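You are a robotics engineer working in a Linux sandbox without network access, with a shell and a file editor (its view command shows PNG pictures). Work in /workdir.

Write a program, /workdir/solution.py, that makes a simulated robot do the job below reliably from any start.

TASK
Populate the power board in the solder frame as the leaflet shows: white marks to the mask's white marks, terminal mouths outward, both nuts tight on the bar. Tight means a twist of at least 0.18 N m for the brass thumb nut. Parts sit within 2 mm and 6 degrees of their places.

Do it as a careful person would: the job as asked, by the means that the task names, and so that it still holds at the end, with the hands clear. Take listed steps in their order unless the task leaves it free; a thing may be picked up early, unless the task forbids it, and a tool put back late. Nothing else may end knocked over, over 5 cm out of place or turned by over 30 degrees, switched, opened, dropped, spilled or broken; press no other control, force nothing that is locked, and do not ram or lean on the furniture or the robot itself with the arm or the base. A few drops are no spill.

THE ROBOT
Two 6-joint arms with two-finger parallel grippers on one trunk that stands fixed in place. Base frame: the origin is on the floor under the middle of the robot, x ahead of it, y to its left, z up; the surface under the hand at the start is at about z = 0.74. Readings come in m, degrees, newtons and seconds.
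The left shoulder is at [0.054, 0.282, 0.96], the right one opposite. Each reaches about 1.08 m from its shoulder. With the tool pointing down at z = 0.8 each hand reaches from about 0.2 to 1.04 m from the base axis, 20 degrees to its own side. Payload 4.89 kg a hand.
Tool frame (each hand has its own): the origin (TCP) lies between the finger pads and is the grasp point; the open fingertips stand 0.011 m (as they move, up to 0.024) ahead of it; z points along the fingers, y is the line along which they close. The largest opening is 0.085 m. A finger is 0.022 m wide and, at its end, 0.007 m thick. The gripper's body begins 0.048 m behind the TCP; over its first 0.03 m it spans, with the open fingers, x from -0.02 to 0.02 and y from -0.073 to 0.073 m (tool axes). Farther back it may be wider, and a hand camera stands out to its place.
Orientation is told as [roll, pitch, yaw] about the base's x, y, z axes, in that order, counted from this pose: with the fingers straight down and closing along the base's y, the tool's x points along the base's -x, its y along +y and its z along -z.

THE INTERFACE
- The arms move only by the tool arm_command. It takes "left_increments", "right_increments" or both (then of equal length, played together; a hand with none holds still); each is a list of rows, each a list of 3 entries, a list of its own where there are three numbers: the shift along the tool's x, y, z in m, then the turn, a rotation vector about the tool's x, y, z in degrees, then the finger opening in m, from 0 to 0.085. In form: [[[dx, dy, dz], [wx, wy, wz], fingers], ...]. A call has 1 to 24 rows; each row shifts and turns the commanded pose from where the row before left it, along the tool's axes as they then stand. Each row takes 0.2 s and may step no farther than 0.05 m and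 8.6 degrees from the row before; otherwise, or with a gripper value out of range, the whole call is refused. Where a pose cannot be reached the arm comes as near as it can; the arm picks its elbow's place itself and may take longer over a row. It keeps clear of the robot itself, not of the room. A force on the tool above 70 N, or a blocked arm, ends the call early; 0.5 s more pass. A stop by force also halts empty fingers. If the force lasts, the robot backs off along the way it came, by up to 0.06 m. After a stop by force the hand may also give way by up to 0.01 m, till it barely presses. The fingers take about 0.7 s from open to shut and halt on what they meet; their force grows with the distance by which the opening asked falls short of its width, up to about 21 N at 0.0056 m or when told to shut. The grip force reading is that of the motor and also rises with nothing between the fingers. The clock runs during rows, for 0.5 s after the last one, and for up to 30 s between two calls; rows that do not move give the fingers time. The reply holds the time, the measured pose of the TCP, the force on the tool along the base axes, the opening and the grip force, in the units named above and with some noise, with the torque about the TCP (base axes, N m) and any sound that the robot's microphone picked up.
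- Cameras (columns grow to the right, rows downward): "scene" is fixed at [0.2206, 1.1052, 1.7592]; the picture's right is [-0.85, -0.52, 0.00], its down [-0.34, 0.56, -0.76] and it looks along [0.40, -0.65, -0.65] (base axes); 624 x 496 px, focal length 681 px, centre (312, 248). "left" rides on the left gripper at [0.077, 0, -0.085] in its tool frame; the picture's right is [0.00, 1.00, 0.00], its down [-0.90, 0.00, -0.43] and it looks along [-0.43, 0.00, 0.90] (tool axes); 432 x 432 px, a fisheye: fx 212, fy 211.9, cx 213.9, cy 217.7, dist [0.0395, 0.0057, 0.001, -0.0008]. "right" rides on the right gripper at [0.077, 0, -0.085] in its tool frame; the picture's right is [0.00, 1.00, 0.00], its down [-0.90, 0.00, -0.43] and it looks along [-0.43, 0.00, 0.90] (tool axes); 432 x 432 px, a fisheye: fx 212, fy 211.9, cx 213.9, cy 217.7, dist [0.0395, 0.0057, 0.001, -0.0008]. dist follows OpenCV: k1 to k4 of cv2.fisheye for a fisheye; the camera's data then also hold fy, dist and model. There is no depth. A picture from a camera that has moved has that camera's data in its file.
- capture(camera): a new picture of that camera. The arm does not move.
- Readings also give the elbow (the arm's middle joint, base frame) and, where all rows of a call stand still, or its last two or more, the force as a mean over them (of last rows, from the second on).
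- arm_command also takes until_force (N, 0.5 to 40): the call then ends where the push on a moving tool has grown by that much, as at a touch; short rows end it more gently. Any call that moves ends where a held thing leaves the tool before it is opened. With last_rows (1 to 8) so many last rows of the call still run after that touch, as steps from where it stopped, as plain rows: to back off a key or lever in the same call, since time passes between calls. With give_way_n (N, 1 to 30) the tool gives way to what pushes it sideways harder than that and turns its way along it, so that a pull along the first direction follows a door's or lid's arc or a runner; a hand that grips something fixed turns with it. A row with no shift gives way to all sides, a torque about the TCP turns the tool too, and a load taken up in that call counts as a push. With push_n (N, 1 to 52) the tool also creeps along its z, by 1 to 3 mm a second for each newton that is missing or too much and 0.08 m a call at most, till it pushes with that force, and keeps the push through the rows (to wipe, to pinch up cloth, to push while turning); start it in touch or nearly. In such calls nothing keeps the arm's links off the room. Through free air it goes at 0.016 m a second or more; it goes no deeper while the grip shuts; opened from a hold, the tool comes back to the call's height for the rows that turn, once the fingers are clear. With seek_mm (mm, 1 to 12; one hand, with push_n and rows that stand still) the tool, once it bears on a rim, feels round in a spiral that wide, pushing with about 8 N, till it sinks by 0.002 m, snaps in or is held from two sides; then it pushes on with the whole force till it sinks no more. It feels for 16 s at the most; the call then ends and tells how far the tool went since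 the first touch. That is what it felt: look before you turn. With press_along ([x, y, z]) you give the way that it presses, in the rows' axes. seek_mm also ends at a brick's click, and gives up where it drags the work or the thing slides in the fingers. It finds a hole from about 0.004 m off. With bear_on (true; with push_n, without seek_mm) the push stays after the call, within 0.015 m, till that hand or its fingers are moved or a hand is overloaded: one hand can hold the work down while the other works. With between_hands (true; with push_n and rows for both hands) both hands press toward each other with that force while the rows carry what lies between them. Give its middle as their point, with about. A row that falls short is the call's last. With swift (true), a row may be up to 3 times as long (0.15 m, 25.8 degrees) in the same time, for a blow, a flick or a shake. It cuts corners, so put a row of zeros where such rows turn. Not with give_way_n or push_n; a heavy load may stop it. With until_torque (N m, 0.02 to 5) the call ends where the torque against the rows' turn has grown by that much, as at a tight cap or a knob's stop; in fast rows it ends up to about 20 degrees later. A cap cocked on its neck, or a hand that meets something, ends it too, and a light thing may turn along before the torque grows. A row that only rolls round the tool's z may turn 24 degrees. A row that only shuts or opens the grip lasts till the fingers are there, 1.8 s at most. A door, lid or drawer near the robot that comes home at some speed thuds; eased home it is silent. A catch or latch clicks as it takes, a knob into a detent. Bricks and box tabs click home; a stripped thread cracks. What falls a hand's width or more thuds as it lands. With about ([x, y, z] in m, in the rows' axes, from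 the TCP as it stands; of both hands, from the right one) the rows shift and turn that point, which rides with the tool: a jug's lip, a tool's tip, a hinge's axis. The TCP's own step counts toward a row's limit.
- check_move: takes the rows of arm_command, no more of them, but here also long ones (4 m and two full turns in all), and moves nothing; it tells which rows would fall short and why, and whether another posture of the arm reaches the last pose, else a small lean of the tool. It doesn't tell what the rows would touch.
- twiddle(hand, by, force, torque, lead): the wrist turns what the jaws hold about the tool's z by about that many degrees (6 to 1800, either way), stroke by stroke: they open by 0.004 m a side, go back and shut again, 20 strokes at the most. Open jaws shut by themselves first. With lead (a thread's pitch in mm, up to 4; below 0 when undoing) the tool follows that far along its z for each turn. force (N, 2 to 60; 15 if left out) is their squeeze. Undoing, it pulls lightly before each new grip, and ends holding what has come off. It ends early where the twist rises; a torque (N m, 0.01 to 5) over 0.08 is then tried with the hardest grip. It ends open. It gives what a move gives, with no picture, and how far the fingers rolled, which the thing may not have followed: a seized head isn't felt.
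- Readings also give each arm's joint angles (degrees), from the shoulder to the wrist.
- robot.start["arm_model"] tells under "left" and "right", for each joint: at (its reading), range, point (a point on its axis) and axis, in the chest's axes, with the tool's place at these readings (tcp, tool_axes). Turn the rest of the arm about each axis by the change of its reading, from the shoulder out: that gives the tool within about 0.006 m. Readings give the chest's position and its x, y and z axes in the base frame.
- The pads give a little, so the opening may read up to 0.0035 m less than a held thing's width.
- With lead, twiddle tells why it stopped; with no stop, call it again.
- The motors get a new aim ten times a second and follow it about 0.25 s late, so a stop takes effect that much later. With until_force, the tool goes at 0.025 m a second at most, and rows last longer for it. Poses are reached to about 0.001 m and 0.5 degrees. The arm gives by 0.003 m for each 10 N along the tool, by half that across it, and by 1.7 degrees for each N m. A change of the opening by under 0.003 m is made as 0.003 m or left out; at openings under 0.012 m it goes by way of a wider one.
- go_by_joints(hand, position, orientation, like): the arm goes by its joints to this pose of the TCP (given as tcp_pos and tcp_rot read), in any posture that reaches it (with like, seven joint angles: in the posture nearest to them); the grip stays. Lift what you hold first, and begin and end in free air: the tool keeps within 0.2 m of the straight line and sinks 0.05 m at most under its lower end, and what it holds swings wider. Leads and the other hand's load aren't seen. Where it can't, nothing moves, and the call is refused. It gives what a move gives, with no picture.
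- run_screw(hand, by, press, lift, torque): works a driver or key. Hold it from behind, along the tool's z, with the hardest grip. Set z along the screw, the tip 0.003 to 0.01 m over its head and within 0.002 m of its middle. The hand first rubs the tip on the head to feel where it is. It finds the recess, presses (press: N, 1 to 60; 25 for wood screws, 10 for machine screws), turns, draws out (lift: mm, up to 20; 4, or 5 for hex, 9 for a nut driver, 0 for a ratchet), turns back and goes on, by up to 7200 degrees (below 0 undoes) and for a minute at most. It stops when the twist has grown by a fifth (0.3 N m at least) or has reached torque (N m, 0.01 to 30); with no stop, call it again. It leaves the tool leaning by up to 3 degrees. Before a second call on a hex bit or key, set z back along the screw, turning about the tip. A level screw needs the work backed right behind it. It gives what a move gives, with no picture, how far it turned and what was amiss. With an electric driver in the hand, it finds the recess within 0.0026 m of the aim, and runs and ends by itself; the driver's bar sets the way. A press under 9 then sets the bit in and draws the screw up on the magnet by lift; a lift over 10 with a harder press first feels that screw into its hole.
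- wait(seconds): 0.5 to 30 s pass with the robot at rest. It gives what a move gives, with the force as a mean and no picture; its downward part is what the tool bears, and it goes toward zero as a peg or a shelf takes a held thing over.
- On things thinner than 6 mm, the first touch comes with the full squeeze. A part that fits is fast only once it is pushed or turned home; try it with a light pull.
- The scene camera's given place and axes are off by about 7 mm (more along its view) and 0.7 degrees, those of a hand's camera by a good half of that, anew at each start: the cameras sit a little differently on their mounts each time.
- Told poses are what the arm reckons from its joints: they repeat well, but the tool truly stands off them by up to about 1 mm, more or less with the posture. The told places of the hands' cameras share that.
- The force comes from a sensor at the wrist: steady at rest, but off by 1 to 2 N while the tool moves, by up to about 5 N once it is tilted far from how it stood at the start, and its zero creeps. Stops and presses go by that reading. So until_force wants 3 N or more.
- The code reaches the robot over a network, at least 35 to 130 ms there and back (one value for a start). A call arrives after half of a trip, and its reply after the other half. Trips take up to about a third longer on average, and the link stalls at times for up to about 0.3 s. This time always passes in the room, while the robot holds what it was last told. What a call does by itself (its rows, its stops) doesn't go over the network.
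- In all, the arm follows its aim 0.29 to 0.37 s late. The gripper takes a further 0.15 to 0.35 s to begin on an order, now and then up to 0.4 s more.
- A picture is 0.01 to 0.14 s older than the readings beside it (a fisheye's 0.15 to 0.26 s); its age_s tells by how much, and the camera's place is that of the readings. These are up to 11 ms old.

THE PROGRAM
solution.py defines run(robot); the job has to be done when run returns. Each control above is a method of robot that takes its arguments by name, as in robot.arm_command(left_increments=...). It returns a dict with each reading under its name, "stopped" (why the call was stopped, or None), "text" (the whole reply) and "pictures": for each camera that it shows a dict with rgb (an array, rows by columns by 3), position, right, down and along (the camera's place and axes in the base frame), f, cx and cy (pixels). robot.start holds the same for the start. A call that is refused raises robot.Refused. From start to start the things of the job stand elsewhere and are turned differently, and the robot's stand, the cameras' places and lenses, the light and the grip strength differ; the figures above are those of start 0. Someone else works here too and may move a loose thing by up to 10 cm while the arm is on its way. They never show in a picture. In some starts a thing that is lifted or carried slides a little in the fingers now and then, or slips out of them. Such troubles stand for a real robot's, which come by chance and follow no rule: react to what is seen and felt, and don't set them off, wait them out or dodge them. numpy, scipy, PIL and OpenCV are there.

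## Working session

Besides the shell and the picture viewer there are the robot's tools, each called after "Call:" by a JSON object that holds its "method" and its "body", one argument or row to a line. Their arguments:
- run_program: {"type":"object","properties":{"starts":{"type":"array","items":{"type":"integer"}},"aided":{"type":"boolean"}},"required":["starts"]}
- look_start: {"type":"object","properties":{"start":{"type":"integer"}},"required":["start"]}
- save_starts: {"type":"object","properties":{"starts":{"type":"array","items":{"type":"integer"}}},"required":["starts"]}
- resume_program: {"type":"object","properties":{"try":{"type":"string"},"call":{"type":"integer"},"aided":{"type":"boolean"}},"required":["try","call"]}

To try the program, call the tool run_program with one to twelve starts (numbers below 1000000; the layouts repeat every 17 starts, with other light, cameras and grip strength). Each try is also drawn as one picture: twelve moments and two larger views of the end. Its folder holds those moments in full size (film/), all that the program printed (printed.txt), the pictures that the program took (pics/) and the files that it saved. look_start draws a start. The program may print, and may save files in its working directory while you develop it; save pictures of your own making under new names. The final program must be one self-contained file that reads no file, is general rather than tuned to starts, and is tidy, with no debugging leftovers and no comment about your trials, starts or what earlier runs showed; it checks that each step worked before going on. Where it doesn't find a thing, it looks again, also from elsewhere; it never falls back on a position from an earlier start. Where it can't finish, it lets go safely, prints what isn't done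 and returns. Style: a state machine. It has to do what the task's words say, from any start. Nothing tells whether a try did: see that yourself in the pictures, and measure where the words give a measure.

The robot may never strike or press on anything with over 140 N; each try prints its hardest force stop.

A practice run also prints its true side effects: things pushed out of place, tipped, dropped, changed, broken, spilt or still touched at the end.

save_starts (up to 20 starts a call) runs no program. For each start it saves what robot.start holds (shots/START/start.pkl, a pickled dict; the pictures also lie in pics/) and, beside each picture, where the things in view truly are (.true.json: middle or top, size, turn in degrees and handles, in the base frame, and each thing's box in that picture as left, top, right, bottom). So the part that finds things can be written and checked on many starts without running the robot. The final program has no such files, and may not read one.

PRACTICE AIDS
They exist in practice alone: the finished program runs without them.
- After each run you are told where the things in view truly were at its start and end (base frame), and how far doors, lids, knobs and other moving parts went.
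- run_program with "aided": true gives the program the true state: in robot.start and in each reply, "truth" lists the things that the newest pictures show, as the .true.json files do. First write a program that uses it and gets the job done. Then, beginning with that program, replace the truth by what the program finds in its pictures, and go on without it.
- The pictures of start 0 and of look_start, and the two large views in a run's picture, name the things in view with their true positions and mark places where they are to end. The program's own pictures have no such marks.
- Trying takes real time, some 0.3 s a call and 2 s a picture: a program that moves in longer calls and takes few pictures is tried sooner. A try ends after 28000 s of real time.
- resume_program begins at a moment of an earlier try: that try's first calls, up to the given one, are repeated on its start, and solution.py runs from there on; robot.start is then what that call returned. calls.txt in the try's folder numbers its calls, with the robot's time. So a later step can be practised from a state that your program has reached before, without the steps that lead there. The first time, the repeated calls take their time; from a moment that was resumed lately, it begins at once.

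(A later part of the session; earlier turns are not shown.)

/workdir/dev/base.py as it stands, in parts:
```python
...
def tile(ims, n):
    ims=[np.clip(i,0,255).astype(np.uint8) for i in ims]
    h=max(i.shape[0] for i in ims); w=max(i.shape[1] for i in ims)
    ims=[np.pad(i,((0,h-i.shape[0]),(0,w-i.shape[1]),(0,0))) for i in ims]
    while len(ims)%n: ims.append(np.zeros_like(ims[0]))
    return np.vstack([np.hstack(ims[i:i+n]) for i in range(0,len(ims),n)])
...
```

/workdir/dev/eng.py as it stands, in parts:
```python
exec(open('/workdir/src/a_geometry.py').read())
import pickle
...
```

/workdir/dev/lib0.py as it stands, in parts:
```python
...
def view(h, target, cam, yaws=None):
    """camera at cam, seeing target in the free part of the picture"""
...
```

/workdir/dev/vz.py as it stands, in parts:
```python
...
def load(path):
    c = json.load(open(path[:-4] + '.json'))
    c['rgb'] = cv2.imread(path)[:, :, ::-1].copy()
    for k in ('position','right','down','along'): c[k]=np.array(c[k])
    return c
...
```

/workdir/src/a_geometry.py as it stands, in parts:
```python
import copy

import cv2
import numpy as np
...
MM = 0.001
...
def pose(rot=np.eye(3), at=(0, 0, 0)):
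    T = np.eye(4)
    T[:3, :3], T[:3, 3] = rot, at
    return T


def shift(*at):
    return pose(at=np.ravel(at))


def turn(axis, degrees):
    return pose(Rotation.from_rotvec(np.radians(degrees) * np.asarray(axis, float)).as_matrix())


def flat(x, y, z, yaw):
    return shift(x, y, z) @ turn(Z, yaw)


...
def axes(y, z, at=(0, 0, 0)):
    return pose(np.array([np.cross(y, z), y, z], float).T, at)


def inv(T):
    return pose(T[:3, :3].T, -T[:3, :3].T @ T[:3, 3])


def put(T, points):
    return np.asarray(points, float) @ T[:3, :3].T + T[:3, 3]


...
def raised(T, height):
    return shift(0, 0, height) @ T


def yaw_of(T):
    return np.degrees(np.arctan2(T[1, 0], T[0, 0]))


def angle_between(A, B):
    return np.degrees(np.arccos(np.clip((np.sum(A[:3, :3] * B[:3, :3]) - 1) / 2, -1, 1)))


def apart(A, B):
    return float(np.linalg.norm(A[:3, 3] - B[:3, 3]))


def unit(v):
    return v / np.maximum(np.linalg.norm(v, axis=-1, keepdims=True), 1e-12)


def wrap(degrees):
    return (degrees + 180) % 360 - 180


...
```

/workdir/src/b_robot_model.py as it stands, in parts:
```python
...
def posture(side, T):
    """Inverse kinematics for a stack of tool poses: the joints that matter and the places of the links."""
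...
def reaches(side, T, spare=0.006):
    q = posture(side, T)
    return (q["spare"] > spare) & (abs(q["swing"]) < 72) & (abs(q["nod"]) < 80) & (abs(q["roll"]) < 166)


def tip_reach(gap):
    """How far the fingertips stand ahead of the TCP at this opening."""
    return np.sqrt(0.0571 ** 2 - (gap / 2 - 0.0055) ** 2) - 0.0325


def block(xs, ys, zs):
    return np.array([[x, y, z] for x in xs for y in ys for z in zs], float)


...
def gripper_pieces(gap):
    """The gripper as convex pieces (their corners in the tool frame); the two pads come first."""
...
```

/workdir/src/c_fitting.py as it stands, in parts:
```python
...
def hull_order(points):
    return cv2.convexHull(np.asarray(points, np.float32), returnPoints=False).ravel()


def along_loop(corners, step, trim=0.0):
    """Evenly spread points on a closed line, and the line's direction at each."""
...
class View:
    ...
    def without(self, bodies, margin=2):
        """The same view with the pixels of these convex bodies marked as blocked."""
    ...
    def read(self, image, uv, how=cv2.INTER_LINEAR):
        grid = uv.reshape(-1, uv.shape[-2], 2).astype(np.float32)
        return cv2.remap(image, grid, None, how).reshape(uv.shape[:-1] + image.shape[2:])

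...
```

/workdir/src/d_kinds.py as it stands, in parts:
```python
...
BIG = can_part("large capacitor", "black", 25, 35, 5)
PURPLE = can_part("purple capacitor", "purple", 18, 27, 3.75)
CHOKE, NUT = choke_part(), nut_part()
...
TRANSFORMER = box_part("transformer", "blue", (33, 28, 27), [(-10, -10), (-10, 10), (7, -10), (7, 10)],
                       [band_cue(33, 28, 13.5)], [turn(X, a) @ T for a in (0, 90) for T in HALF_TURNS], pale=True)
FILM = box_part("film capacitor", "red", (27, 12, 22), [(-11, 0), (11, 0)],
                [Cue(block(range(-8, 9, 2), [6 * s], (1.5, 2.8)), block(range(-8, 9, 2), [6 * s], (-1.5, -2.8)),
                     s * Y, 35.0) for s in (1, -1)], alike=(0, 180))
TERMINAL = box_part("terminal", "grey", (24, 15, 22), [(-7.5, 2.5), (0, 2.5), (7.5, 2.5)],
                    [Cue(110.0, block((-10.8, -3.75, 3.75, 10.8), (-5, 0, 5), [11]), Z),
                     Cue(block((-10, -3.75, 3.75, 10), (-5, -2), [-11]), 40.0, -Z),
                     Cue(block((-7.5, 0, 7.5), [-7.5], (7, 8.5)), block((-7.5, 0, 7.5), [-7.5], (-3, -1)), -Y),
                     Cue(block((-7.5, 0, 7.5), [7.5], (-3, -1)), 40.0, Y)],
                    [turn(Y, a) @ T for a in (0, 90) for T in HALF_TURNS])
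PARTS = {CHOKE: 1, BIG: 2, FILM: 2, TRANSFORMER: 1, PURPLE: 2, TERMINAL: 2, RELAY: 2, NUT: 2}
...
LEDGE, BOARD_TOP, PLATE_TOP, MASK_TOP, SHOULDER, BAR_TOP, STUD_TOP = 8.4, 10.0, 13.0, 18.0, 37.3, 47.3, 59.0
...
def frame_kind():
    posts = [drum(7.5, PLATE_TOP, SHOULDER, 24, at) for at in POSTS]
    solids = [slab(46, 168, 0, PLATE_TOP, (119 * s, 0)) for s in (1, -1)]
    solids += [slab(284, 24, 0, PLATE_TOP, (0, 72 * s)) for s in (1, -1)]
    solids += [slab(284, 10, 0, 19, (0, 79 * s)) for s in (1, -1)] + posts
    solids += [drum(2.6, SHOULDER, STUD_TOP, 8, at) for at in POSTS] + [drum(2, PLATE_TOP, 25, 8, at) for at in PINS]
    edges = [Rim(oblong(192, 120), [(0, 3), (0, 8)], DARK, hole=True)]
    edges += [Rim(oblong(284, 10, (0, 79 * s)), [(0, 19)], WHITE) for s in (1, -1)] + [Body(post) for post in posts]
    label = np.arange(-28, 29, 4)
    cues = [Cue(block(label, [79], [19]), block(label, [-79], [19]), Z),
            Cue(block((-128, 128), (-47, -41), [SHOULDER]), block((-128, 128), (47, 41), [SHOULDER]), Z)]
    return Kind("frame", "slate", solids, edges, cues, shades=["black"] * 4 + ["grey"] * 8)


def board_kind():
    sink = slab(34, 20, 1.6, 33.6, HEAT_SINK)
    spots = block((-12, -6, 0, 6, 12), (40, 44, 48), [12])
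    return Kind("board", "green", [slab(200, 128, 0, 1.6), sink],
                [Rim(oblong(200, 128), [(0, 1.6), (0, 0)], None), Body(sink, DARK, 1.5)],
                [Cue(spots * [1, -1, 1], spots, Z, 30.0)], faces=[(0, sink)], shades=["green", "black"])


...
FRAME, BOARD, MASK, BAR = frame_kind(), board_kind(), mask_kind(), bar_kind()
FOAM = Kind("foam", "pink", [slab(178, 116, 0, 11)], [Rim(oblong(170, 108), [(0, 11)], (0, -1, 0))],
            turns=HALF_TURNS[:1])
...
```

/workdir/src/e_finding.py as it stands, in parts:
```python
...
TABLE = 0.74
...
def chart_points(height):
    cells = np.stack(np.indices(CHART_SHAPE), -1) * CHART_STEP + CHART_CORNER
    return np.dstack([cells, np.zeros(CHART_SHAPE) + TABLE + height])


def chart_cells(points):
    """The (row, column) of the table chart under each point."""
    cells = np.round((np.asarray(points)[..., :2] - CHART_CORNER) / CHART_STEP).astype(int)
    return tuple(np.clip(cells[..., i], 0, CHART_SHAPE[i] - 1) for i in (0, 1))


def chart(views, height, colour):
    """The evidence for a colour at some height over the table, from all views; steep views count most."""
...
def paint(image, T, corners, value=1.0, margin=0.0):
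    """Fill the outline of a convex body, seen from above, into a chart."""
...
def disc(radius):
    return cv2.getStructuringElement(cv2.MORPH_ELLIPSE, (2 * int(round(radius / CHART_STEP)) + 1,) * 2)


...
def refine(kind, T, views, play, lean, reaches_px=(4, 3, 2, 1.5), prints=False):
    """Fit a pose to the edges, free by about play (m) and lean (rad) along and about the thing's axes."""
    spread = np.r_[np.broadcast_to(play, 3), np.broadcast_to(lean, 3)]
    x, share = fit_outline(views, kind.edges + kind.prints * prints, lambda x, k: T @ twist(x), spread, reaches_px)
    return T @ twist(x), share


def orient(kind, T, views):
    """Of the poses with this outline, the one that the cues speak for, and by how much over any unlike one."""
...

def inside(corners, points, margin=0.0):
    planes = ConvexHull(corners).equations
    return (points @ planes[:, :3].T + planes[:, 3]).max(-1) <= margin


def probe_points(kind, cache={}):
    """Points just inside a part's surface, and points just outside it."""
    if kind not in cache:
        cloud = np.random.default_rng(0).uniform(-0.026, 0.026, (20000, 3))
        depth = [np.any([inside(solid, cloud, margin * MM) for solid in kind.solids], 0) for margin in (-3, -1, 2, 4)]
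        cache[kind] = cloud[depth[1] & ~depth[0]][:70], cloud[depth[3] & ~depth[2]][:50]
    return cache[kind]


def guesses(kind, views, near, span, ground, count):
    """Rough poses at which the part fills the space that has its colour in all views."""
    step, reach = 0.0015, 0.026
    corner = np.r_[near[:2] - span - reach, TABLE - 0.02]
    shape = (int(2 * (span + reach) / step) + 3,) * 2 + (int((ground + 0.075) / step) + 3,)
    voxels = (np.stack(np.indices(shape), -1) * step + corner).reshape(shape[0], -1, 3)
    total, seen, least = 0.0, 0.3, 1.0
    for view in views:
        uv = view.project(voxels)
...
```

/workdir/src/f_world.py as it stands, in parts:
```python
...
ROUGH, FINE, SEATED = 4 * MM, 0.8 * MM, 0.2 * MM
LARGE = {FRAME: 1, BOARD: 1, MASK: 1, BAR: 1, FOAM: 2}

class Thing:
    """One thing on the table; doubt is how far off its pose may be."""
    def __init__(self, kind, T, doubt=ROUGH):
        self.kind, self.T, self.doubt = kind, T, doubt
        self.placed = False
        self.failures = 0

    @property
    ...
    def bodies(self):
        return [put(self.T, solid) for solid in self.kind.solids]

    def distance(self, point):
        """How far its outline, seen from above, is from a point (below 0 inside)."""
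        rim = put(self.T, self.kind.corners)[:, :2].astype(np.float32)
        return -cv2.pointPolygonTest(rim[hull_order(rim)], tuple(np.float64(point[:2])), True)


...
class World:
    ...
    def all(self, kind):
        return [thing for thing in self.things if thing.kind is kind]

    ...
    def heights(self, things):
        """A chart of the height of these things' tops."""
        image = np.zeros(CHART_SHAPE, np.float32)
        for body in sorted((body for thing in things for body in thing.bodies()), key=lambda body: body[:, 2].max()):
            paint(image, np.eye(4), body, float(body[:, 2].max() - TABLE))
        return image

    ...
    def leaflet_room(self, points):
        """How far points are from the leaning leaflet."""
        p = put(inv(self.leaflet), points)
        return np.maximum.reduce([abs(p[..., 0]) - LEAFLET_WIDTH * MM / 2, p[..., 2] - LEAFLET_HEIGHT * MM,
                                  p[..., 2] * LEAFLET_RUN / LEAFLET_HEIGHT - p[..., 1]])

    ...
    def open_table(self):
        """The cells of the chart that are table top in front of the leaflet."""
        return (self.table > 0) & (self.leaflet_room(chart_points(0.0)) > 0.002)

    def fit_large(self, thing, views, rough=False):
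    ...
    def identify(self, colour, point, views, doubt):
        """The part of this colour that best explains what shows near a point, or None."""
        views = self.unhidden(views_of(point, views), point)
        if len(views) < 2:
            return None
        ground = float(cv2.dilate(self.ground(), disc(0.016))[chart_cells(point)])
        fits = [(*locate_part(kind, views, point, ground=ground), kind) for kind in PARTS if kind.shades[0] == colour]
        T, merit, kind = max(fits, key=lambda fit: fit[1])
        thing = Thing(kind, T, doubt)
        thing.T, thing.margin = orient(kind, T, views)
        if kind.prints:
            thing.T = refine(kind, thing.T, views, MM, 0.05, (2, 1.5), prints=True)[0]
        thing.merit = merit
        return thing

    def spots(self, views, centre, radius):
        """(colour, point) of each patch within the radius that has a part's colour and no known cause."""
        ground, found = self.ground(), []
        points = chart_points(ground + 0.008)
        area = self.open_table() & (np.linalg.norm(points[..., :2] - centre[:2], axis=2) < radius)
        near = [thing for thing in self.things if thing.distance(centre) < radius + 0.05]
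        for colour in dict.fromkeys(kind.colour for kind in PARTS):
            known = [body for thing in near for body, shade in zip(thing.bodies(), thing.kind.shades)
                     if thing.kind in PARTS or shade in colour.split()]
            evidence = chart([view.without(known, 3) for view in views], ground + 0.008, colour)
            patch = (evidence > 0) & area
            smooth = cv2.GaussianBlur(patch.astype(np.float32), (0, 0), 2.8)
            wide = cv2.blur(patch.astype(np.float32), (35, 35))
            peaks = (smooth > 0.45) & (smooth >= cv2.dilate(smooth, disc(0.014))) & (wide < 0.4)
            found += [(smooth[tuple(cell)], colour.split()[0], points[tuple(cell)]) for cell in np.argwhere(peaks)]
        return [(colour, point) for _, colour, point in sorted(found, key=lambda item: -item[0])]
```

```bash
cd /workdir; python - <<'E'
s=open('src/f_world.py').read()
s=s.replace('''        self.placed = False
        self.failures = 0
''','''        self.placed = False
        self.merit, self.failures = 1.0, 0
''')
s=s.replace('''        """The cells of the chart that are table top in front of the leaflet."""
        return (self.table > 0) & (self.leaflet_room(chart_points(0.0)) > 0.002)
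''','''        """The cells of the chart that are table top in front of the leaflet."""
        return (self.table > 0) & (self.leaflet_room(chart_points(0.0)) > 0.002)
''')
old=s[s.index('        thing = Thing(kind, T, doubt)'):s.index('    def spots')]
new='''        if merit < 1.0:
            return None
        thing = Thing(kind, T, doubt)
        thing.merit = merit
        thing.T, thing.sureness = orient(kind, T, views)
        if kind.prints:
            thing.T = refine(kind, thing.T, views, MM, 0.05, (2, 1.5), prints=True)[0]
        return thing

'''
s=s.replace(old,new)
old=s[s.index('    def spots'):]
new='''    def spots(self, views, colour, centre, radius):
        """The middles of the patches within the radius that have this colour and no known cause."""
        ground = self.ground() + 0.008
        points = chart_points(ground)
        area = (np.linalg.norm(points[..., :2] - centre[:2], axis=2) < radius) & (points[..., 0] < FARTHEST)
        known = [body for thing in self.things if thing.distance(centre) < radius + 0.05
                 for body, shade in zip(thing.bodies(), thing.kind.shades)
                 if thing.kind in PARTS or set(shade.split()) & set(colour.split())]
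        evidence = chart([view.without(known, 3) for view in views], ground, colour)
        smooth = cv2.GaussianBlur(((evidence > 0) & area & self.open_table()).astype(np.float32), (0, 0), 2.8)
        peaks = (smooth > 0.45) & (smooth >= cv2.dilate(smooth, disc(0.014)))
        return points[peaks][np.argsort(-smooth[peaks])]

    def find_parts(self, views, centre, radius, close=0.0):
        """Add the parts that show within the radius and are not known yet; the views are close-ups up to close."""
        for colour in dict.fromkeys(kind.colour for kind in (FILM, PURPLE, TRANSFORMER, NUT, CHOKE, BIG, TERMINAL)):
            for point in self.spots(views, colour, centre, radius):
                if all(thing.distance(point) > 0.004 for thing in self.things if thing.kind in PARTS):
                    doubt = FINE if np.linalg.norm((point - centre)[:2]) < close else ROUGH
                    thing = self.identify(colour.split()[0], point, views, doubt)
                    self.things += [thing] if thing else []


class Relief:
    """For each height near a place: how far each spot is from the things that stand that high."""

    STEP, HALF, FAR = 0.5 * MM, 320, 12 * MM

    def __init__(self, world, centre, skip=None):
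        self.world, self.corner = world, centre[:2] - self.HALF * self.STEP
        blocks = sorted(((body[:, 2].max() + thing.doubt + MM, body, thing.doubt) for thing in world.things
                         if thing is not skip and thing.distance(centre) < 0.17 for body in thing.bodies()),
                        key=lambda item: -item[0])
        layers = [np.full((2 * self.HALF,) * 2, self.FAR, np.float16)]
        for _, body, doubt in blocks:
            cells = ((body[:, :2] - self.corner) / self.STEP)[:, ::-1]
            free = np.ones(layers[0].shape, np.uint8)
            cv2.fillPoly(free, [np.round(cells[hull_order(cells)] * 8).astype(np.int32)], 0, shift=3)
            room = cv2.distanceTransform(free, cv2.DIST_L2, 5) * self.STEP - doubt
            layers.append(np.minimum(layers[-1], np.minimum(room, self.FAR).astype(np.float16)))
        self.layers = np.array(layers + [-layers[0]])
        self.depths = -np.array([top for top, _, _ in blocks] + [TABLE + 1.2 * MM])

    def room(self, tools, points):
        """For a stack of tool poses, the least room beside these points of the tool."""
        p = points.astype(np.float32) @ tools[:, :3, :3].transpose(0, 2, 1).astype(np.float32)
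        p += tools[:, None, :3, 3]
        cells = np.clip((p[..., :2] - self.corner) / self.STEP + 0.5, 0, 2 * self.HALF - 1).astype(np.int32)
        room = self.layers[np.searchsorted(self.depths, -p[..., 2]), cells[..., 0], cells[..., 1]].min(1)
        return np.minimum(room, self.world.leaflet_room(p[:, ::3]).min(1) - 0.008)
'''
s=s.replace(old,new)
s=s.replace("LARGE = {FRAME","FARTHEST = 1.1\nLARGE = {FRAME")
open('src/f_world.py','w').write(s)
s=open('src/d_kinds.py').read()
s=s.replace('''shades=["black"] * 4 + ["grey"] * 8)''','''shades=["black grey"] * 12)''').replace('''shades=["green", "black"])''','''shades=["green", "black grey"])''')
open('src/d_kinds.py','w').write(s)
s=open('src/a_geometry.py').read()
s=s.replace('import copy\n','import copy\nfrom functools import lru_cache\n'); open('src/a_geometry.py','w').write(s)
s=open('src/e_finding.py').read()
old=s[s.index('def probe_points'):s.index('def guesses')]
new='''@lru_cache
def probe_points(kind):
    """Points just inside a part's surface, and points just outside it."""
    cloud = np.random.default_rng(0).uniform(-0.026, 0.026, (20000, 3))
    depth = [np.any([inside(solid, cloud, margin * MM) for solid in kind.solids], 0) for margin in (-3, -1, 2, 4)]
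    return cloud[depth[1] & ~depth[0]][:70], cloud[depth[3] & ~depth[2]][:50]


'''
s=s.replace(old,new); open('src/e_finding.py','w').write(s)
E
cat > src/h_grips.py <<'E'


# ---------------------------------------------------------------- choosing grips

NO_WAY = -99.0
PICK_PLAY, PLACE_PLAY = 5 * MM, 2.5 * MM


@lru_cache
def gripper_points(width, play):
    """Points on the edges of a gripper that stands open by play around a thing of this width."""
    points = []
    for k, piece in enumerate(gripper_pieces(width + play)):
        faces = ConvexHull(piece).simplices
        for a, b in {tuple(sorted(pair)) for pair in np.vstack([faces[:, :2], faces[:, 1:], faces[:, ::2]])}:
            if k < 2 and min(piece[a, 2], piece[b, 2]) < piece[:, 2].max() and np.any(piece[a, :2] != piece[b, :2]):
                continue
            step = 0.0025 if k < 4 else 0.008 if k < 11 else 0.02
            points.append(np.linspace(piece[a], piece[b], int(np.linalg.norm(piece[a] - piece[b]) / step) + 2))
    points = np.vstack(points) + (tip_reach(width) - tip_reach(width + play)) * Z
    return points[np.unique(np.round(points / (1.2 * MM)), axis=0, return_index=True)[1]]


@lru_cache
def gripper_boxes(width):
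    """Middles and half sizes of boxes that hold the gripper as it comes, shuts, opens and leaves."""
    boxes = []
    for k, (shut, wide) in enumerate(zip(gripper_pieces(width), gripper_pieces(width + 8 * MM))):
        both, margin = np.vstack([shut, wide, wide - 0.025 * Z]), (0.7 if k < 4 else 3) * MM
        boxes.append([(both.max(0) + both.min(0)) / 2, np.ptp(both, axis=0) / 2 + margin])
    return np.array(boxes, np.float32).transpose(1, 0, 2)


def grippers_clear(steps, width, other_width, count=None):
    """For a stack of poses of one gripper in the frame of another: do their first pieces stay apart?"""
    def parted(R, t, mine, theirs):
        centres, sizes = theirs[0] @ R.transpose(0, 2, 1) + t[:, None], theirs[1] @ abs(R).transpose(0, 2, 1)
        return (abs(centres[:, None] - mine[0][:, None]) > sizes[:, None] + mine[1][:, None]).any(3)

    a, b = gripper_boxes(width)[:, :count], gripper_boxes(other_width)[:, :count]
    R, t = steps[:, :3, :3].astype(np.float32), steps[:, :3, 3].astype(np.float32)
    back = parted(R.transpose(0, 2, 1), -np.einsum("nij,ni->nj", R, t), b, a)
    return (parted(R, t, a, b) | back.transpose(0, 2, 1)).all((1, 2))


class Grips:
    """Ways to hold a thing: tool poses in its frame, the width between the pads, and how firm the hold is."""

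    def __init__(self, tools, widths, merits):
        self.tools, self.widths, self.merits = np.array(tools), np.array(widths), np.array(merits)

    def __getitem__(self, chosen):
        return Grips(self.tools[chosen], self.widths[chosen], self.merits[chosen])


def contact_patch(solid, closing):
    """Points of the face that a pad bears on, moved to the solid's middle plane."""
    across, depth = np.cross(Z, closing), solid @ closing
    face = solid[depth > depth.max() - 0.3 * MM] @ np.array([across, Z]).T
    grid = block(np.arange(-24, 24.1), np.arange(-23.5, 40), [0])[:, :2] * MM + [face[:, 0].mean(), 0]
    grid = grid[inside(face, grid, 0.2 * MM)]
    return grid[:, :1] * across + grid[:, 1:] * Z + (depth.max() + depth.min()) / 2 * closing


def hold_merit(patch, tools, width):
    """For a stack of tool poses: how well the pads hold this patch against turning and pushing."""
    p = np.einsum("npi,nij->npj", patch - tools[:, None, :3, 3], tools[:, :3, :3])
    depth = np.minimum(11 * MM - abs(p[..., 0]), tip_reach(width) - p[..., 2])
    weight = (depth > MM) * (p[..., 2] > tip_reach(width) - 0.036) + 1e-9
    middle = weight @ patch / weight.sum(1)[:, None]
    spread = np.sqrt(np.sum(weight * np.sum((patch - middle[:, None]) ** 2, 2), 1) / weight.sum(1))
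    lever = np.linalg.norm((middle - patch.mean(0))[:, :2], axis=1)
    merit = np.minimum(spread / (4.5 * MM), 1) + 0.5 * np.minimum(depth.max(1) / (8 * MM), 1) - lever / (25 * MM)
    return np.where((depth.max(1) > 3.5 * MM) & (spread > 1.8 * MM), merit, NO_WAY)


@lru_cache
def grips_of(kind):
    tools, widths, merits = [], [], []
    tilts = range(-180, 180, 15) if kind in PARTS else range(-50, 51, 10)
    for closing, solid in kind.faces:
        width, patch = round(float(np.ptp(solid @ closing)), 4), contact_patch(solid, closing)
        width = next((known for known in set(widths) if abs(known - width) < 0.5 * MM), width)
        poses = []
        for tilt in tilts:
            T = axes(closing, -Z, patch.mean(0)) @ turn(Y, tilt)
            first = put(inv(T), patch)[:, 2].min() - 0.5 * MM - tip_reach(width)
            poses += [T @ shift(aside * MM, 0, first + depth * MM)
                      for aside in range(-16, 17, 4) for depth in (5, 7.5, 10, 13, 16, 20, 25)]
        poses = np.array(poses)
        merit = hold_merit(patch, poses, width)
        poses, merit = poses[merit > 0], merit[merit > 0]
        poses, merit = np.concatenate([poses, poses @ turn(Z, 180)]), np.tile(merit, 2)
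        for other in kind.solids:
            if not inside(other, patch.mean(0)):
                corners = np.vstack(gripper_pieces(width)) if kind in LARGE else gripper_points(width, 0.0)[::2]
                points = corners @ poses[:, :3, :3].transpose(0, 2, 1) + poses[:, None, :3, 3]
                clear = (points[..., 2].min(1) > other[:, 2].max() + 3 * MM if kind in LARGE
                         else ~inside(other, points, 0.2 * MM).any(1))
                poses, merit = poses[clear], merit[clear]
        tools, widths, merits = tools + list(poses), widths + [width] * len(poses), merits + list(merit)
    return Grips(tools, widths, merits)


def ease(side, tools):
    """For a stack of tool poses: up to 0 the more easily the arm takes them, NO_WAY if it cannot."""
    q = posture(side, tools)
    value = (np.minimum(q["spare"] / 0.03, 1) - 1) * 0.25 - (q["roll"] / 166) ** 4 * 0.2 - (q["swing"] / 72) ** 4 * 0.3
    return np.where(reaches(side, tools), value, NO_WAY)


def rate(side, T, grips, relief, play, enough):
    """How good each grip is for taking or leaving a thing at pose T; enough is the room that would do."""
    tools = T @ grips.tools
    tilt = np.degrees(np.arccos(np.clip(-tools[:, 2, 2], -1, 1)))
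    value = np.full(len(tools), NO_WAY)
    k = np.flatnonzero(tilt < 56)
    value[k] = (grips.merits[k] - 0.8 * (tilt[k] / 45) ** 2 - 0.6 * abs(tools[k, 2, 1]) * (T[2, 2] < 0.9)
                + np.minimum(ease(side, tools[k]), ease(side, raised(tools[k], 0.03))))
    for width in np.unique(grips.widths):
        points = gripper_points(width, play)
        for sample in (points[points[:, 2] > points[:, 2].max() - MM], points[::7], points) if relief else ():
            k = np.flatnonzero((value > NO_WAY / 2) & (grips.widths == width))
            room = np.concatenate([relief.room(tools[part], sample) for part in np.array_split(k, len(k) // 800 + 1)])
            value[k] += np.where(room > 0, (np.minimum(room / enough, 1) - 1) * (sample is points), NO_WAY)
    return value


def rate_pick(side, thing, grips, relief):
    return rate(side, thing.T, grips, relief, PICK_PLAY, 4 * MM)


def rate_place(side, goals, grips, relief):
    """For each grip, the value of the best of these equally good goals, and which that is."""
    values = np.array([rate(side, raised(goal, -1.2 * MM * (goal[2, 3] > TABLE + 0.0185)), grips, relief,
                            PLACE_PLAY, 2 * MM) for goal in goals])
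    return values.max(0), values.argmax(0)


def meeting(left, right, station):
    """Given both tools' poses in a held thing's frame: its easiest pose over the station, or None."""
    down, across = unit(left[:3, 2] + right[:3, 2]), unit(right[:3, 2] - left[:3, 2])
    poses = np.array([turn(Z, a) @ turn(Y, b) @ turn(X, c) @ axes(Y, -Z) @ inv(axes(across, down))
                      for a in (0, 20, -20, 40, -40) for b in (0, 20, -20, 40, -40) for c in (0, 15, -15)])
    corners = np.vstack([put(tool, np.vstack(gripper_pieces(0.04))) for tool in (left, right)])
    poses[:, :3, 3] = station
    poses[:, 2, 3] = SAFE - (poses[:, 2, :3] @ corners.T).min(1)
    value = -0.003 * np.array([angle_between(poses[0], T) for T in poses]) - 3 * (poses[:, 2, 3] - SAFE)
    for side, tool in zip(SIDES, (left, right)):
        value += np.minimum(ease(side, poses @ tool), ease(side, poses @ tool @ shift(0, 0, -0.09)))
    return poses[np.argmax(value)] if value.max() > NO_WAY / 2 else None


def spread_sample(values, count):
    """Indices of usable values: all of the best ones, and ever fewer of the rest."""
    order = np.argsort(-values)[:np.sum(values > NO_WAY / 2)]
    return order[np.unique((np.linspace(0, 1, count) ** 2 * (len(order) - 1)).astype(int))] if len(order) else order


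def best_handover(side, giving, give_values, taking, take_values, station):
    """The best pair of grips for passing a thing from this side's hand to the other: (value, give, take, pose)."""
    givers = spread_sample(give_values, 260)
    takers = spread_sample(take_values, 260 if len(givers) > 20 else 3000)
    a, b = (index.ravel() for index in np.meshgrid(givers, takers))
    facing = np.sum(giving.tools[a, :3, 2] * taking.tools[b, :3, 2], 1)
    value = give_values[a] + take_values[b] - 0.4 * facing ** 2
    order = np.argsort(-value)
    order = order[(facing[order] < 0.58) & (facing[order] > -0.72)]
    tries = 0
    for chunk in np.array_split(order, len(order) // 1500 + 1):
        steps = np.linalg.inv(giving.tools[a[chunk]]) @ taking.tools[b[chunk]]
        widths = np.c_[giving.widths[a[chunk]], taking.widths[b[chunk]]]
        clear = np.ones(len(chunk), bool)
        for pair in np.unique(widths, axis=0):
            for count in (4, None):
                k = clear & (widths == pair).all(1)
                clear[k] = grippers_clear(steps[k], *pair, count)
        for k in chunk[clear]:
            tools = [giving.tools[a[k]], taking.tools[b[k]]]
            T, tries = meeting(*(tools if side == "left" else tools[::-1]), station), tries + 1
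            if T is not None:
                return value[k], a[k], b[k], T
            if tries > 60:
                return None
    return None


def other_side(side):
    return SIDES[side == "left"]


def plan_carry(world, thing, goals, station=None):
    """The best first grip for bringing a thing to one of the goals: (value, side, grip), or None.

    With a station, the thing may be passed from hand to hand there.
    """
    grips = grips_of(thing.kind)
    here, there = Relief(world, thing.at, thing), Relief(world, goals[0][:3, 3], thing)
    picks = {side: rate_pick(side, thing, grips, here) for side in SIDES}
    places = {side: rate_place(side, goals, grips, there)[0] for side in SIDES}
    plans = []
    for side in SIDES:
        direct = picks[side] + places[side]
        plans.append((direct.max(), side, np.argmax(direct)))
        if station is not None:
            pair = best_handover(side, grips, picks[side], grips, places[other_side(side)], station)
            plans += [(pair[0] - 0.7, side, pair[1])] if pair else []
    value, side, k = max(plans)
    return (value, side, grips[[k]]) if value > NO_WAY / 2 else None
E
python - <<'E'
import pickle,json,glob
for S in (0,10):
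    for f in sorted(glob.glob(f'/workdir/shots/{S}/pics/*.true.json')):
        d=json.load(open(f)); print(f,len(d)); 
d=json.load(open('/workdir/shots/10/pics/000_scene.true.json')); print(d if isinstance(d,dict) else d[:3])
E
```

```text
/workdir/shots/0/pics/000_left.true.json 2
/workdir/shots/0/pics/000_right.true.json 2
/workdir/shots/0/pics/000_scene.true.json 2
/workdir/shots/10/pics/000_left.true.json 2
/workdir/shots/10/pics/000_right.true.json 2
/workdir/shots/10/pics/000_scene.true.json 2
{'time_s': 0.0, 'things': [{'name': 'solder frame', 'centre': [0.894, 0.09, 0.769], 'size': [0.284, 0.168, 0.059], 'yaw': -90.0, 'tilt': 0, 'foot_top_z': [0.74, 0.799], 'box': [354, 159, 469, 285]}, {'name': 'blue transformer', 'centre': [0.695, 0.421, 0.758], 'size': [0.033, 0.028, 0.032], 'yaw': 10.0, 'tilt': 19, 'foot_top_z': [0.738, 0.778], 'box': [284, 110, 304, 131]}, {'name': 'large black capacitor', 'centre': [0.693, 0.509, 0.753], 'size': [0.025, 0.025, 0.04], 'yaw': 146.0, 'tilt': 90, 'foot_top_z': [0.737, 0.768], 'box': [283, 93, 300, 110]}, {'name': 'large black capacitor', 'centre': [0.837, -0.315, 0.755], 'size': [0.025, 0.025, 0.04], 'yaw': -95.0, 'tilt': 80, 'foot_top_z': [0.737, 0.772], 'box': [399, 410, 428, 429]}, {'name': 'upright copper choke', 'centre': [0.673, -0.166, 0.757], 'size': [0.026, 0.017, 0.035], 'yaw': -72.0, 'tilt': 0, 'foot_top_z': [0.74, 0.775], 'box': [286, 329, 302, 352]}, {'name': 'red film capacitor', 'centre': [0.729, 0.082, 0.746], 'size': [0.027, 0.012, 0.026], 'yaw': -127.0, 'tilt': 90, 'foot_top_z': [0.74, 0.752], 'box': [310, 223, 329, 240]}, {'name': 'red film capacitor', 'centre': [0.674, 0.295, 0.746], 'size': [0.027, 0.012, 0.026], 'yaw': 17.0, 'tilt': 90, 'foot_top_z': [0.74, 0.752], 'box': [279, 156, 295, 169]}, {'name':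 'purple capacitor', 'centre': [1.017, 0.016, 0.749], 'size': [0.018, 0.018, 0.032], 'yaw': 170.0, 'tilt': 90, 'foot_top_z': [0.736, 0.762], 'box': [475, 239, 487, 257]}, {'name': 'purple capacitor', 'centre': [0.728, 0.194, 0.749], 'size': [0.018, 0.018, 0.032], 'yaw': -19.0, 'tilt': 90, 'foot_top_z': [0.739, 0.759], 'box': [308, 184, 321, 199]}, {'name': 'black relay', 'centre': [0.904, 0.396, 0.753], 'size': [0.029, 0.014, 0.026], 'yaw': 140.0, 'tilt': 0, 'foot_top_z': [0.74, 0.766], 'box': [382, 117, 397, 132]}, {'name': 'black relay', 'centre': [0.75, -0.32, 0.753], 'size': [0.029, 0.014, 0.026], 'yaw': 21.0, 'tilt': 0, 'foot_top_z': [0.74, 0.766], 'box': [340, 415, 363, 438]}, {'name': 'grey terminal block', 'centre': [0.763, 0.499, 0.747], 'size': [0.024, 0.015, 0.026], 'yaw': -33.0, 'tilt': 90, 'foot_top_z': [0.74, 0.755], 'box': [316, 98, 330, 108]}, {'name': 'grey terminal block', 'centre': [0.673, -0.275, 0.747], 'size': [0.024, 0.015, 0.026], 'yaw': 172.0, 'tilt': 90, 'foot_top_z': [0.74, 0.755], 'box': [287, 393, 305, 412]}, {'name': 'bare power board', 'centre': [1.091, 0.489, 0.757], 'size': [0.2, 0.128, 0.034], 'yaw': 143.0, 'tilt': 0, 'foot_top_z': [0.74, 0.774], 'box': [412, 77, 514, 129]}, {'name': 'brown placement mask', 'centre': [0.932, -0.249, 0.757], 'size': [0.23, 0.136, 0.035], 'yaw': -99.0, 'tilt': 0, 'foot_top_z': [0.74, 0.775], 'box': [420, 315, 523, 457]}, {'name': 'blue hold-down bar', 'centre': [0.782, 0.063, 0.747], 'size': [0.274, 0.016, 0.014], 'yaw': -92.0, 'tilt': 0, 'foot_top_z': [0.74, 0.754], 'box': [340, 185, 359, 296]}]}
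```

```bash
cd /workdir; sed -i 's/faces=\[(0, sink)\], shades/faces=[(0, sink), (90, sink)], shades/' src/d_kinds.py; cat >> src/h_grips.py <<'E'


def open_space(world, skip=(), foam_too=True):
    """A chart of how far each cell is from the table's edge and from the things on it."""
    free = world.open_table().astype(np.uint8)
    for thing in world.things:
        if thing not in skip and (foam_too or thing.kind is not FOAM):
            paint(free, thing.T, thing.kind.corners, 0)
    for pad in [] if foam_too else world.all(FOAM):
        rim = np.zeros_like(free)
        paint(rim, pad.T, FOAM.corners, 1)
        free[rim > cv2.erode(rim, disc(0.002))] = 0
    return cv2.distanceTransform(free, cv2.DIST_L2, 5) * CHART_STEP


def middle_ground(points):
    """Up to 0 the better both arms reach these points from above."""
    return -sum(np.maximum(np.linalg.norm(points[..., :2] - HIP[:2] * [1, s], axis=-1) - 0.84, 0) for s in (1, -1)) * 6


def choose_station(world):
    """A place that both arms reach and where a part that slips lands on the table, off the frame."""
    points = chart_points(0.0)
    space = open_space(world, [thing for thing in world.things if thing.kind is not FRAME])
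    value = np.minimum(space, 0.09) * 12 + middle_ground(points) - 2.5 * abs(points[..., 1]) - (points[..., 0] < 0.64)
    return points[np.unravel_index(np.argmax(value), CHART_SHAPE)]


def resting_spots(world, kind, lie, skip, count=1200):
    """Poses, turned from lie about the upright, at which a thing lies free; and how good each is."""
    small = kind in PARTS
    space, ground = open_space(world, skip, not small), world.heights(world.all(FOAM))
    corners = put(pose(lie[:3, :3]), kind.corners)
    rim = along_loop(corners[hull_order(corners[:, :2])] * [1, 1, 0], 0.008)[0]
    cells = chart_points(ground)[::5, ::5][space[::5, ::5] > 0.008]
    poses, values = [], []
    for yaw in range(0, 360, 30 if small else 15):
        outline = put(turn(Z, yaw), np.vstack([rim, rim * 0.7, rim * 0.35]))
        room = space[chart_cells(cells[:, None] + outline)].min(1)
        for at, gap in zip(cells[room > 0.005], room[room > 0.005]):
            poses.append(pose((turn(Z, yaw) @ lie)[:3, :3], at - corners[:, 2].min() * Z))
            values.append(min(gap / (0.03 if small else 0.015), 1) + middle_ground(at) * (1 if small else 0.2))
    best = np.argsort(-np.array(values))[:count * 3][::3]
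    return np.array(poses).reshape(-1, 4, 4)[best], np.array(values)[best]


def best_reach(side, poses, grips, values):
    """For a stack of poses of a thing: the best value that this arm gets there with one of these grips."""
    k = spread_sample(values, 40)
    tools = poses[:, None] @ grips.tools[k]
    return np.max(values[k] + ease(side, tools), 1, initial=NO_WAY)


def plan_shift(world, thing, goals, station):
    """A free spot to put a thing down first, from which it can be brought to a goal: (spot, plan), or None."""
    grips = grips_of(thing.kind)
    poses, values = resting_spots(world, thing.kind, thing.T, [thing] * (thing.kind in LARGE))
    here = Relief(world, thing.at, thing)
    values = values + np.maximum(*(best_reach(side, poses, grips, rate_pick(side, thing, grips, here))
                                   for side in SIDES))
    if goals and thing.kind in LARGE:
        there = Relief(world, goals[0][:3, 3], thing)
        ends = {side: rate_place(side, goals, grips, there)[0] for side in SIDES}
        values = values + np.maximum(*(best_reach(side, poses, grips, ends[side]) for side in SIDES))
    was, tried = thing.T, []
    for spot in poses[np.argsort(-values)[:np.sum(values > NO_WAY / 2)]]:
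        if len(tried) < 6 and all(apart(spot, T) > 0.03 or angle_between(spot, T) > 40 for T in tried):
            tried.append(spot)
            plan, thing.T = plan_carry(world, thing, [spot]), spot
            onward = plan and (not goals or plan_carry(world, thing, goals, station))
            thing.T = was
            if onward:
                return spot, plan
    return None
E
cat > dev/t7.py <<'E'
exec(open('/workdir/dev/base.py').read())
def world_of(S):
    TR={}
    for f in glob.glob(f'shots/{S}/pics/*.true.json'):
        for t in json.load(open(f))['things']: TR[(t['name'],tuple(t['centre']))]=t
    W=World(); W.table[:]=0; W.table[int((.6-.48)/.002):int((1.25-.48)/.002),int((.72-.47)/.002):int((.72+.72)/.002)]=1; W.leaflet=flat(1.05,.08,TABLE,-90)
    for t in TR.values():
        k=[k for k in (FRAME,BOARD,MASK,BAR) if t['name'].endswith(k.name)]
        if k: W.things.append(Thing(k[0],flat(*t['centre'][:2],TABLE-k[0].bottom,t['yaw']),FINE))
        else: W.things.append(Thing(BIG,flat(*t['centre'][:2],TABLE+.01,t['yaw']),FINE))
    for y in (.4,-.18): W.things.append(Thing(FOAM,flat(.73,y,TABLE,90)))
    return W
def desc(p,T):
    if not p: return None
    t=T@p[2].tools[0]; return '%.2f %s tilt %.0f w %.0f'%(p[0],p[1],np.degrees(np.arccos(-t[2,2])),p[2].widths[0]*1000)
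if __name__=='__main__':
  for k in list(PARTS)+[BOARD,MASK,BAR]:
    t0=time.time(); g=grips_of(k); print(k.name,len(g.tools),set(g.widths),'t %.1f'%(time.time()-t0))
  print(len(gripper_points(.02,.005)))
  for S in [0,1,2]+list(range(4,17)):
    W=world_of(S); F=W.all(FRAME)[0].T; st=choose_station(W); out=[S,st[:2]]; t0=time.time()
    for k,goals in ((BOARD,[F@shift(0,0,LEDGE*MM)]),(MASK,[F@shift(0,0,PLATE_TOP*MM)]),(BAR,[F@flat(0,-.044,SHOULDER*MM,a) for a in (0,180)])):
        th=W.all(k)[0]; p=plan_carry(W,th,goals); out.append(desc(p,th.T))
        if not p or p[0]<.7:
            s=plan_shift(W,th,goals,None)
            if s: was=th.T; d=desc(s[1],was); th.T=s[0]; out.append(('SHIFT',((s[0]-was)[:2,3]*1000).round(),round(wrap(yaw_of(s[0])-yaw_of(was))),d,desc(plan_carry(W,th,goals),th.T)))
            else: out.append('NO SHIFT')
        th.T=goals[0]; th.doubt=SEATED
    print(*out,'t %.1f'%(time.time()-t0),sep=' | ')
E
python dev/t7.py
```

```text
Traceback (most recent call last):
  File "/workdir/dev/t7.py", line 18, in <module>
    t0=time.time(); g=grips_of(k); print(k.name,len(g.tools),set(g.widths),'t %.1f'%(time.time()-t0))
                      ~~~~~~~~^^^
  File "/workdir/src/h_grips.py", line 82, in grips_of
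    width, patch = round(float(np.ptp(solid @ closing)), 4), contact_patch(solid, closing)
                                                             ~~~~~~~~~~~~~^^^^^^^^^^^^^^^^
  File "/workdir/src/h_grips.py", line 61, in contact_patch
    grid = grid[inside(face, grid, 0.2 * MM)]
                ~~~~~~^^^^^^^^^^^^^^^^^^^^^^
  File "/workdir/src/e_finding.py", line 104, in inside
    return (points @ planes[:, :3].T + planes[:, 3]).max(-1) <= margin
            ~~~~~~~^~~~~~~~~~~~~~~~~
ValueError: matmul: Input operand 1 has a mismatch in its core dimension 0, with gufunc signature (n?,k),(k,m?)->(n?,m?) (size 3 is different from 2)
```

```bash
cd /workdir; sed -i 's/(points @ planes\[:, :3\].T + planes\[:, 3\])/(points @ planes[:, :-1].T + planes[:, -1])/' src/e_finding.py; sed -i 's/face = solid\[depth > depth.max() - 0.3 \* MM\]/face = solid[depth > depth.max() - 0.45 * MM]/' src/h_grips.py; timeout 560 python dev/t7.py
```

```text
bash:  2757 Killed                     timeout 560 python dev/t7.py
```

```bash
cd /workdir; python - <<'E'
s=open('src/e_finding.py').read()
old=s[s.index('def inside'):s.index('@lru_cache\ndef probe')]
new='''def inside(corners, points, margin=0.0):
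    planes = ConvexHull(corners).equations
    near = ((points >= corners.min(0) - margin) & (points <= corners.max(0) + margin)).all(-1)
    near[near] = (points[near] @ planes[:, :-1].T + planes[:, -1]).max(-1) <= margin
    return near


'''
s=s.replace(old,new); open('src/e_finding.py','w').write(s)
s=open('src/h_grips.py').read()
s=s.replace("if not inside(other, patch.mean(0)):","if not inside(other, patch.mean(0)[None])[0]:"); open('src/h_grips.py','w').write(s)
E
/usr/bin/time -v timeout 560 python -u dev/t7.py 2>&1 | grep -v '^\s' ; 
```

```text
bash: line 93: /usr/bin/time: No such file or directory
```

```bash
cd /workdir; timeout 560 python -u dev/t7.py 2>&1 | tail -40
```

```text
choke 3208 {np.float64(0.026), np.float64(0.01)} t 2.6
large capacitor 25638 {np.float64(0.025)} t 1.8
film capacitor 5088 {np.float64(0.027), np.float64(0.012)} t 0.8
transformer 5208 {np.float64(0.033), np.float64(0.028)} t 1.3
purple capacitor 25488 {np.float64(0.018)} t 1.1
terminal 5096 {np.float64(0.024), np.float64(0.015)} t 0.7
relay 5088 {np.float64(0.029), np.float64(0.014)} t 0.7
nut 9416 {np.float64(0.026)} t 1.8
board 2210 {np.float64(0.034), np.float64(0.02)} t 0.6
mask 8336 {np.float64(0.02)} t 0.7
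bar 118 {np.float64(0.016)} t 0.1
1905
0 | [0.688 0.   ] | 2.73 left tilt 10 w 34 | 2.66 right tilt 20 w 20 | 2.54 left tilt 0 w 16 | t 4.8
1 | [0.686 0.   ] | 2.88 left tilt 10 w 34 | 2.68 right tilt 20 w 20 | 2.54 left tilt 0 w 16 | t 6.4
2 | [0.68 0.  ] | 2.84 left tilt 0 w 20 | 2.46 right tilt 20 w 20 | 2.54 left tilt 0 w 16 | t 6.2
4 | [0.688 0.   ] | 2.71 left tilt 10 w 34 | 2.29 right tilt 30 w 20 | 2.54 left tilt 0 w 16 | t 4.6
5 | [0.688 0.   ] | 2.68 left tilt 20 w 34 | 2.68 right tilt 20 w 20 | 2.54 left tilt 0 w 16 | t 5.5
6 | [0.688 0.   ] | 2.80 left tilt 10 w 20 | None | ('SHIFT', array([-164., -250.]), 90, '2.94 right tilt 0 w 20', '2.53 right tilt 20 w 20') | 2.55 left tilt 0 w 16 | t 32.3
7 | [0.688 0.   ] | 2.74 left tilt 10 w 34 | 2.88 right tilt 10 w 20 | 2.54 left tilt 0 w 16 | t 5.5
8 | [0.68 0.  ] | 2.85 left tilt 0 w 20 | 2.91 right tilt 10 w 20 | 2.56 right tilt 0 w 16 | t 5.4
9 | [0.688 0.   ] | 2.90 left tilt 0 w 20 | 2.67 right tilt 20 w 20 | 2.55 left tilt 0 w 16 | t 5.4
10 | [0.688 0.   ] | None | ('SHIFT', array([-361.,  121.]), 45, '2.08 left tilt 30 w 20', '2.79 left tilt 10 w 34') | 2.68 right tilt 20 w 20 | 2.35 left tilt 0 w 16 | t 16.3
11 | [0.688 0.   ] | 2.98 left tilt 0 w 20 | None | ('SHIFT', array([-180., -108.]), 120, '2.99 right tilt 0 w 20', '2.15 right tilt 30 w 20') | 2.36 left tilt 0 w 16 | t 28.7
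12 | [0.676 0.   ] | 2.96 left tilt 0 w 20 | 2.91 right tilt 10 w 20 | 2.55 right tilt 0 w 16 | t 5.8
13 | [0.688 0.   ] | 2.08 left tilt 30 w 20 | 3.00 right tilt 0 w 20 | 2.55 right tilt 0 w 16 | t 7.3
14 | [0.688 0.   ] | 2.88 left tilt 10 w 34 | 2.88 right tilt 10 w 20 | 2.55 left tilt 0 w 16 | t 5.5
15 | [0.688 0.   ] | 2.69 left tilt 10 w 34 | None | ('SHIFT', array([-152.,    7.]), -135, '2.59 right tilt 20 w 20', '2.87 right tilt 10 w 20') | 2.55 left tilt 0 w 16 | t 21.3
/workdir/dev/t7.py:15: RuntimeWarning: invalid value encountered in arccos
  t=T@p[2].tools[0]; return '%.2f %s tilt %.0f w %.0f'%(p[0],p[1],np.degrees(np.arccos(-t[2,2])),p[2].widths[0]*1000)
16 | [0.678 0.   ] | 2.55 left tilt 20 w 20 | 3.00 right tilt nan w 20 | 2.55 left tilt 0 w 16 | t 4.9
```

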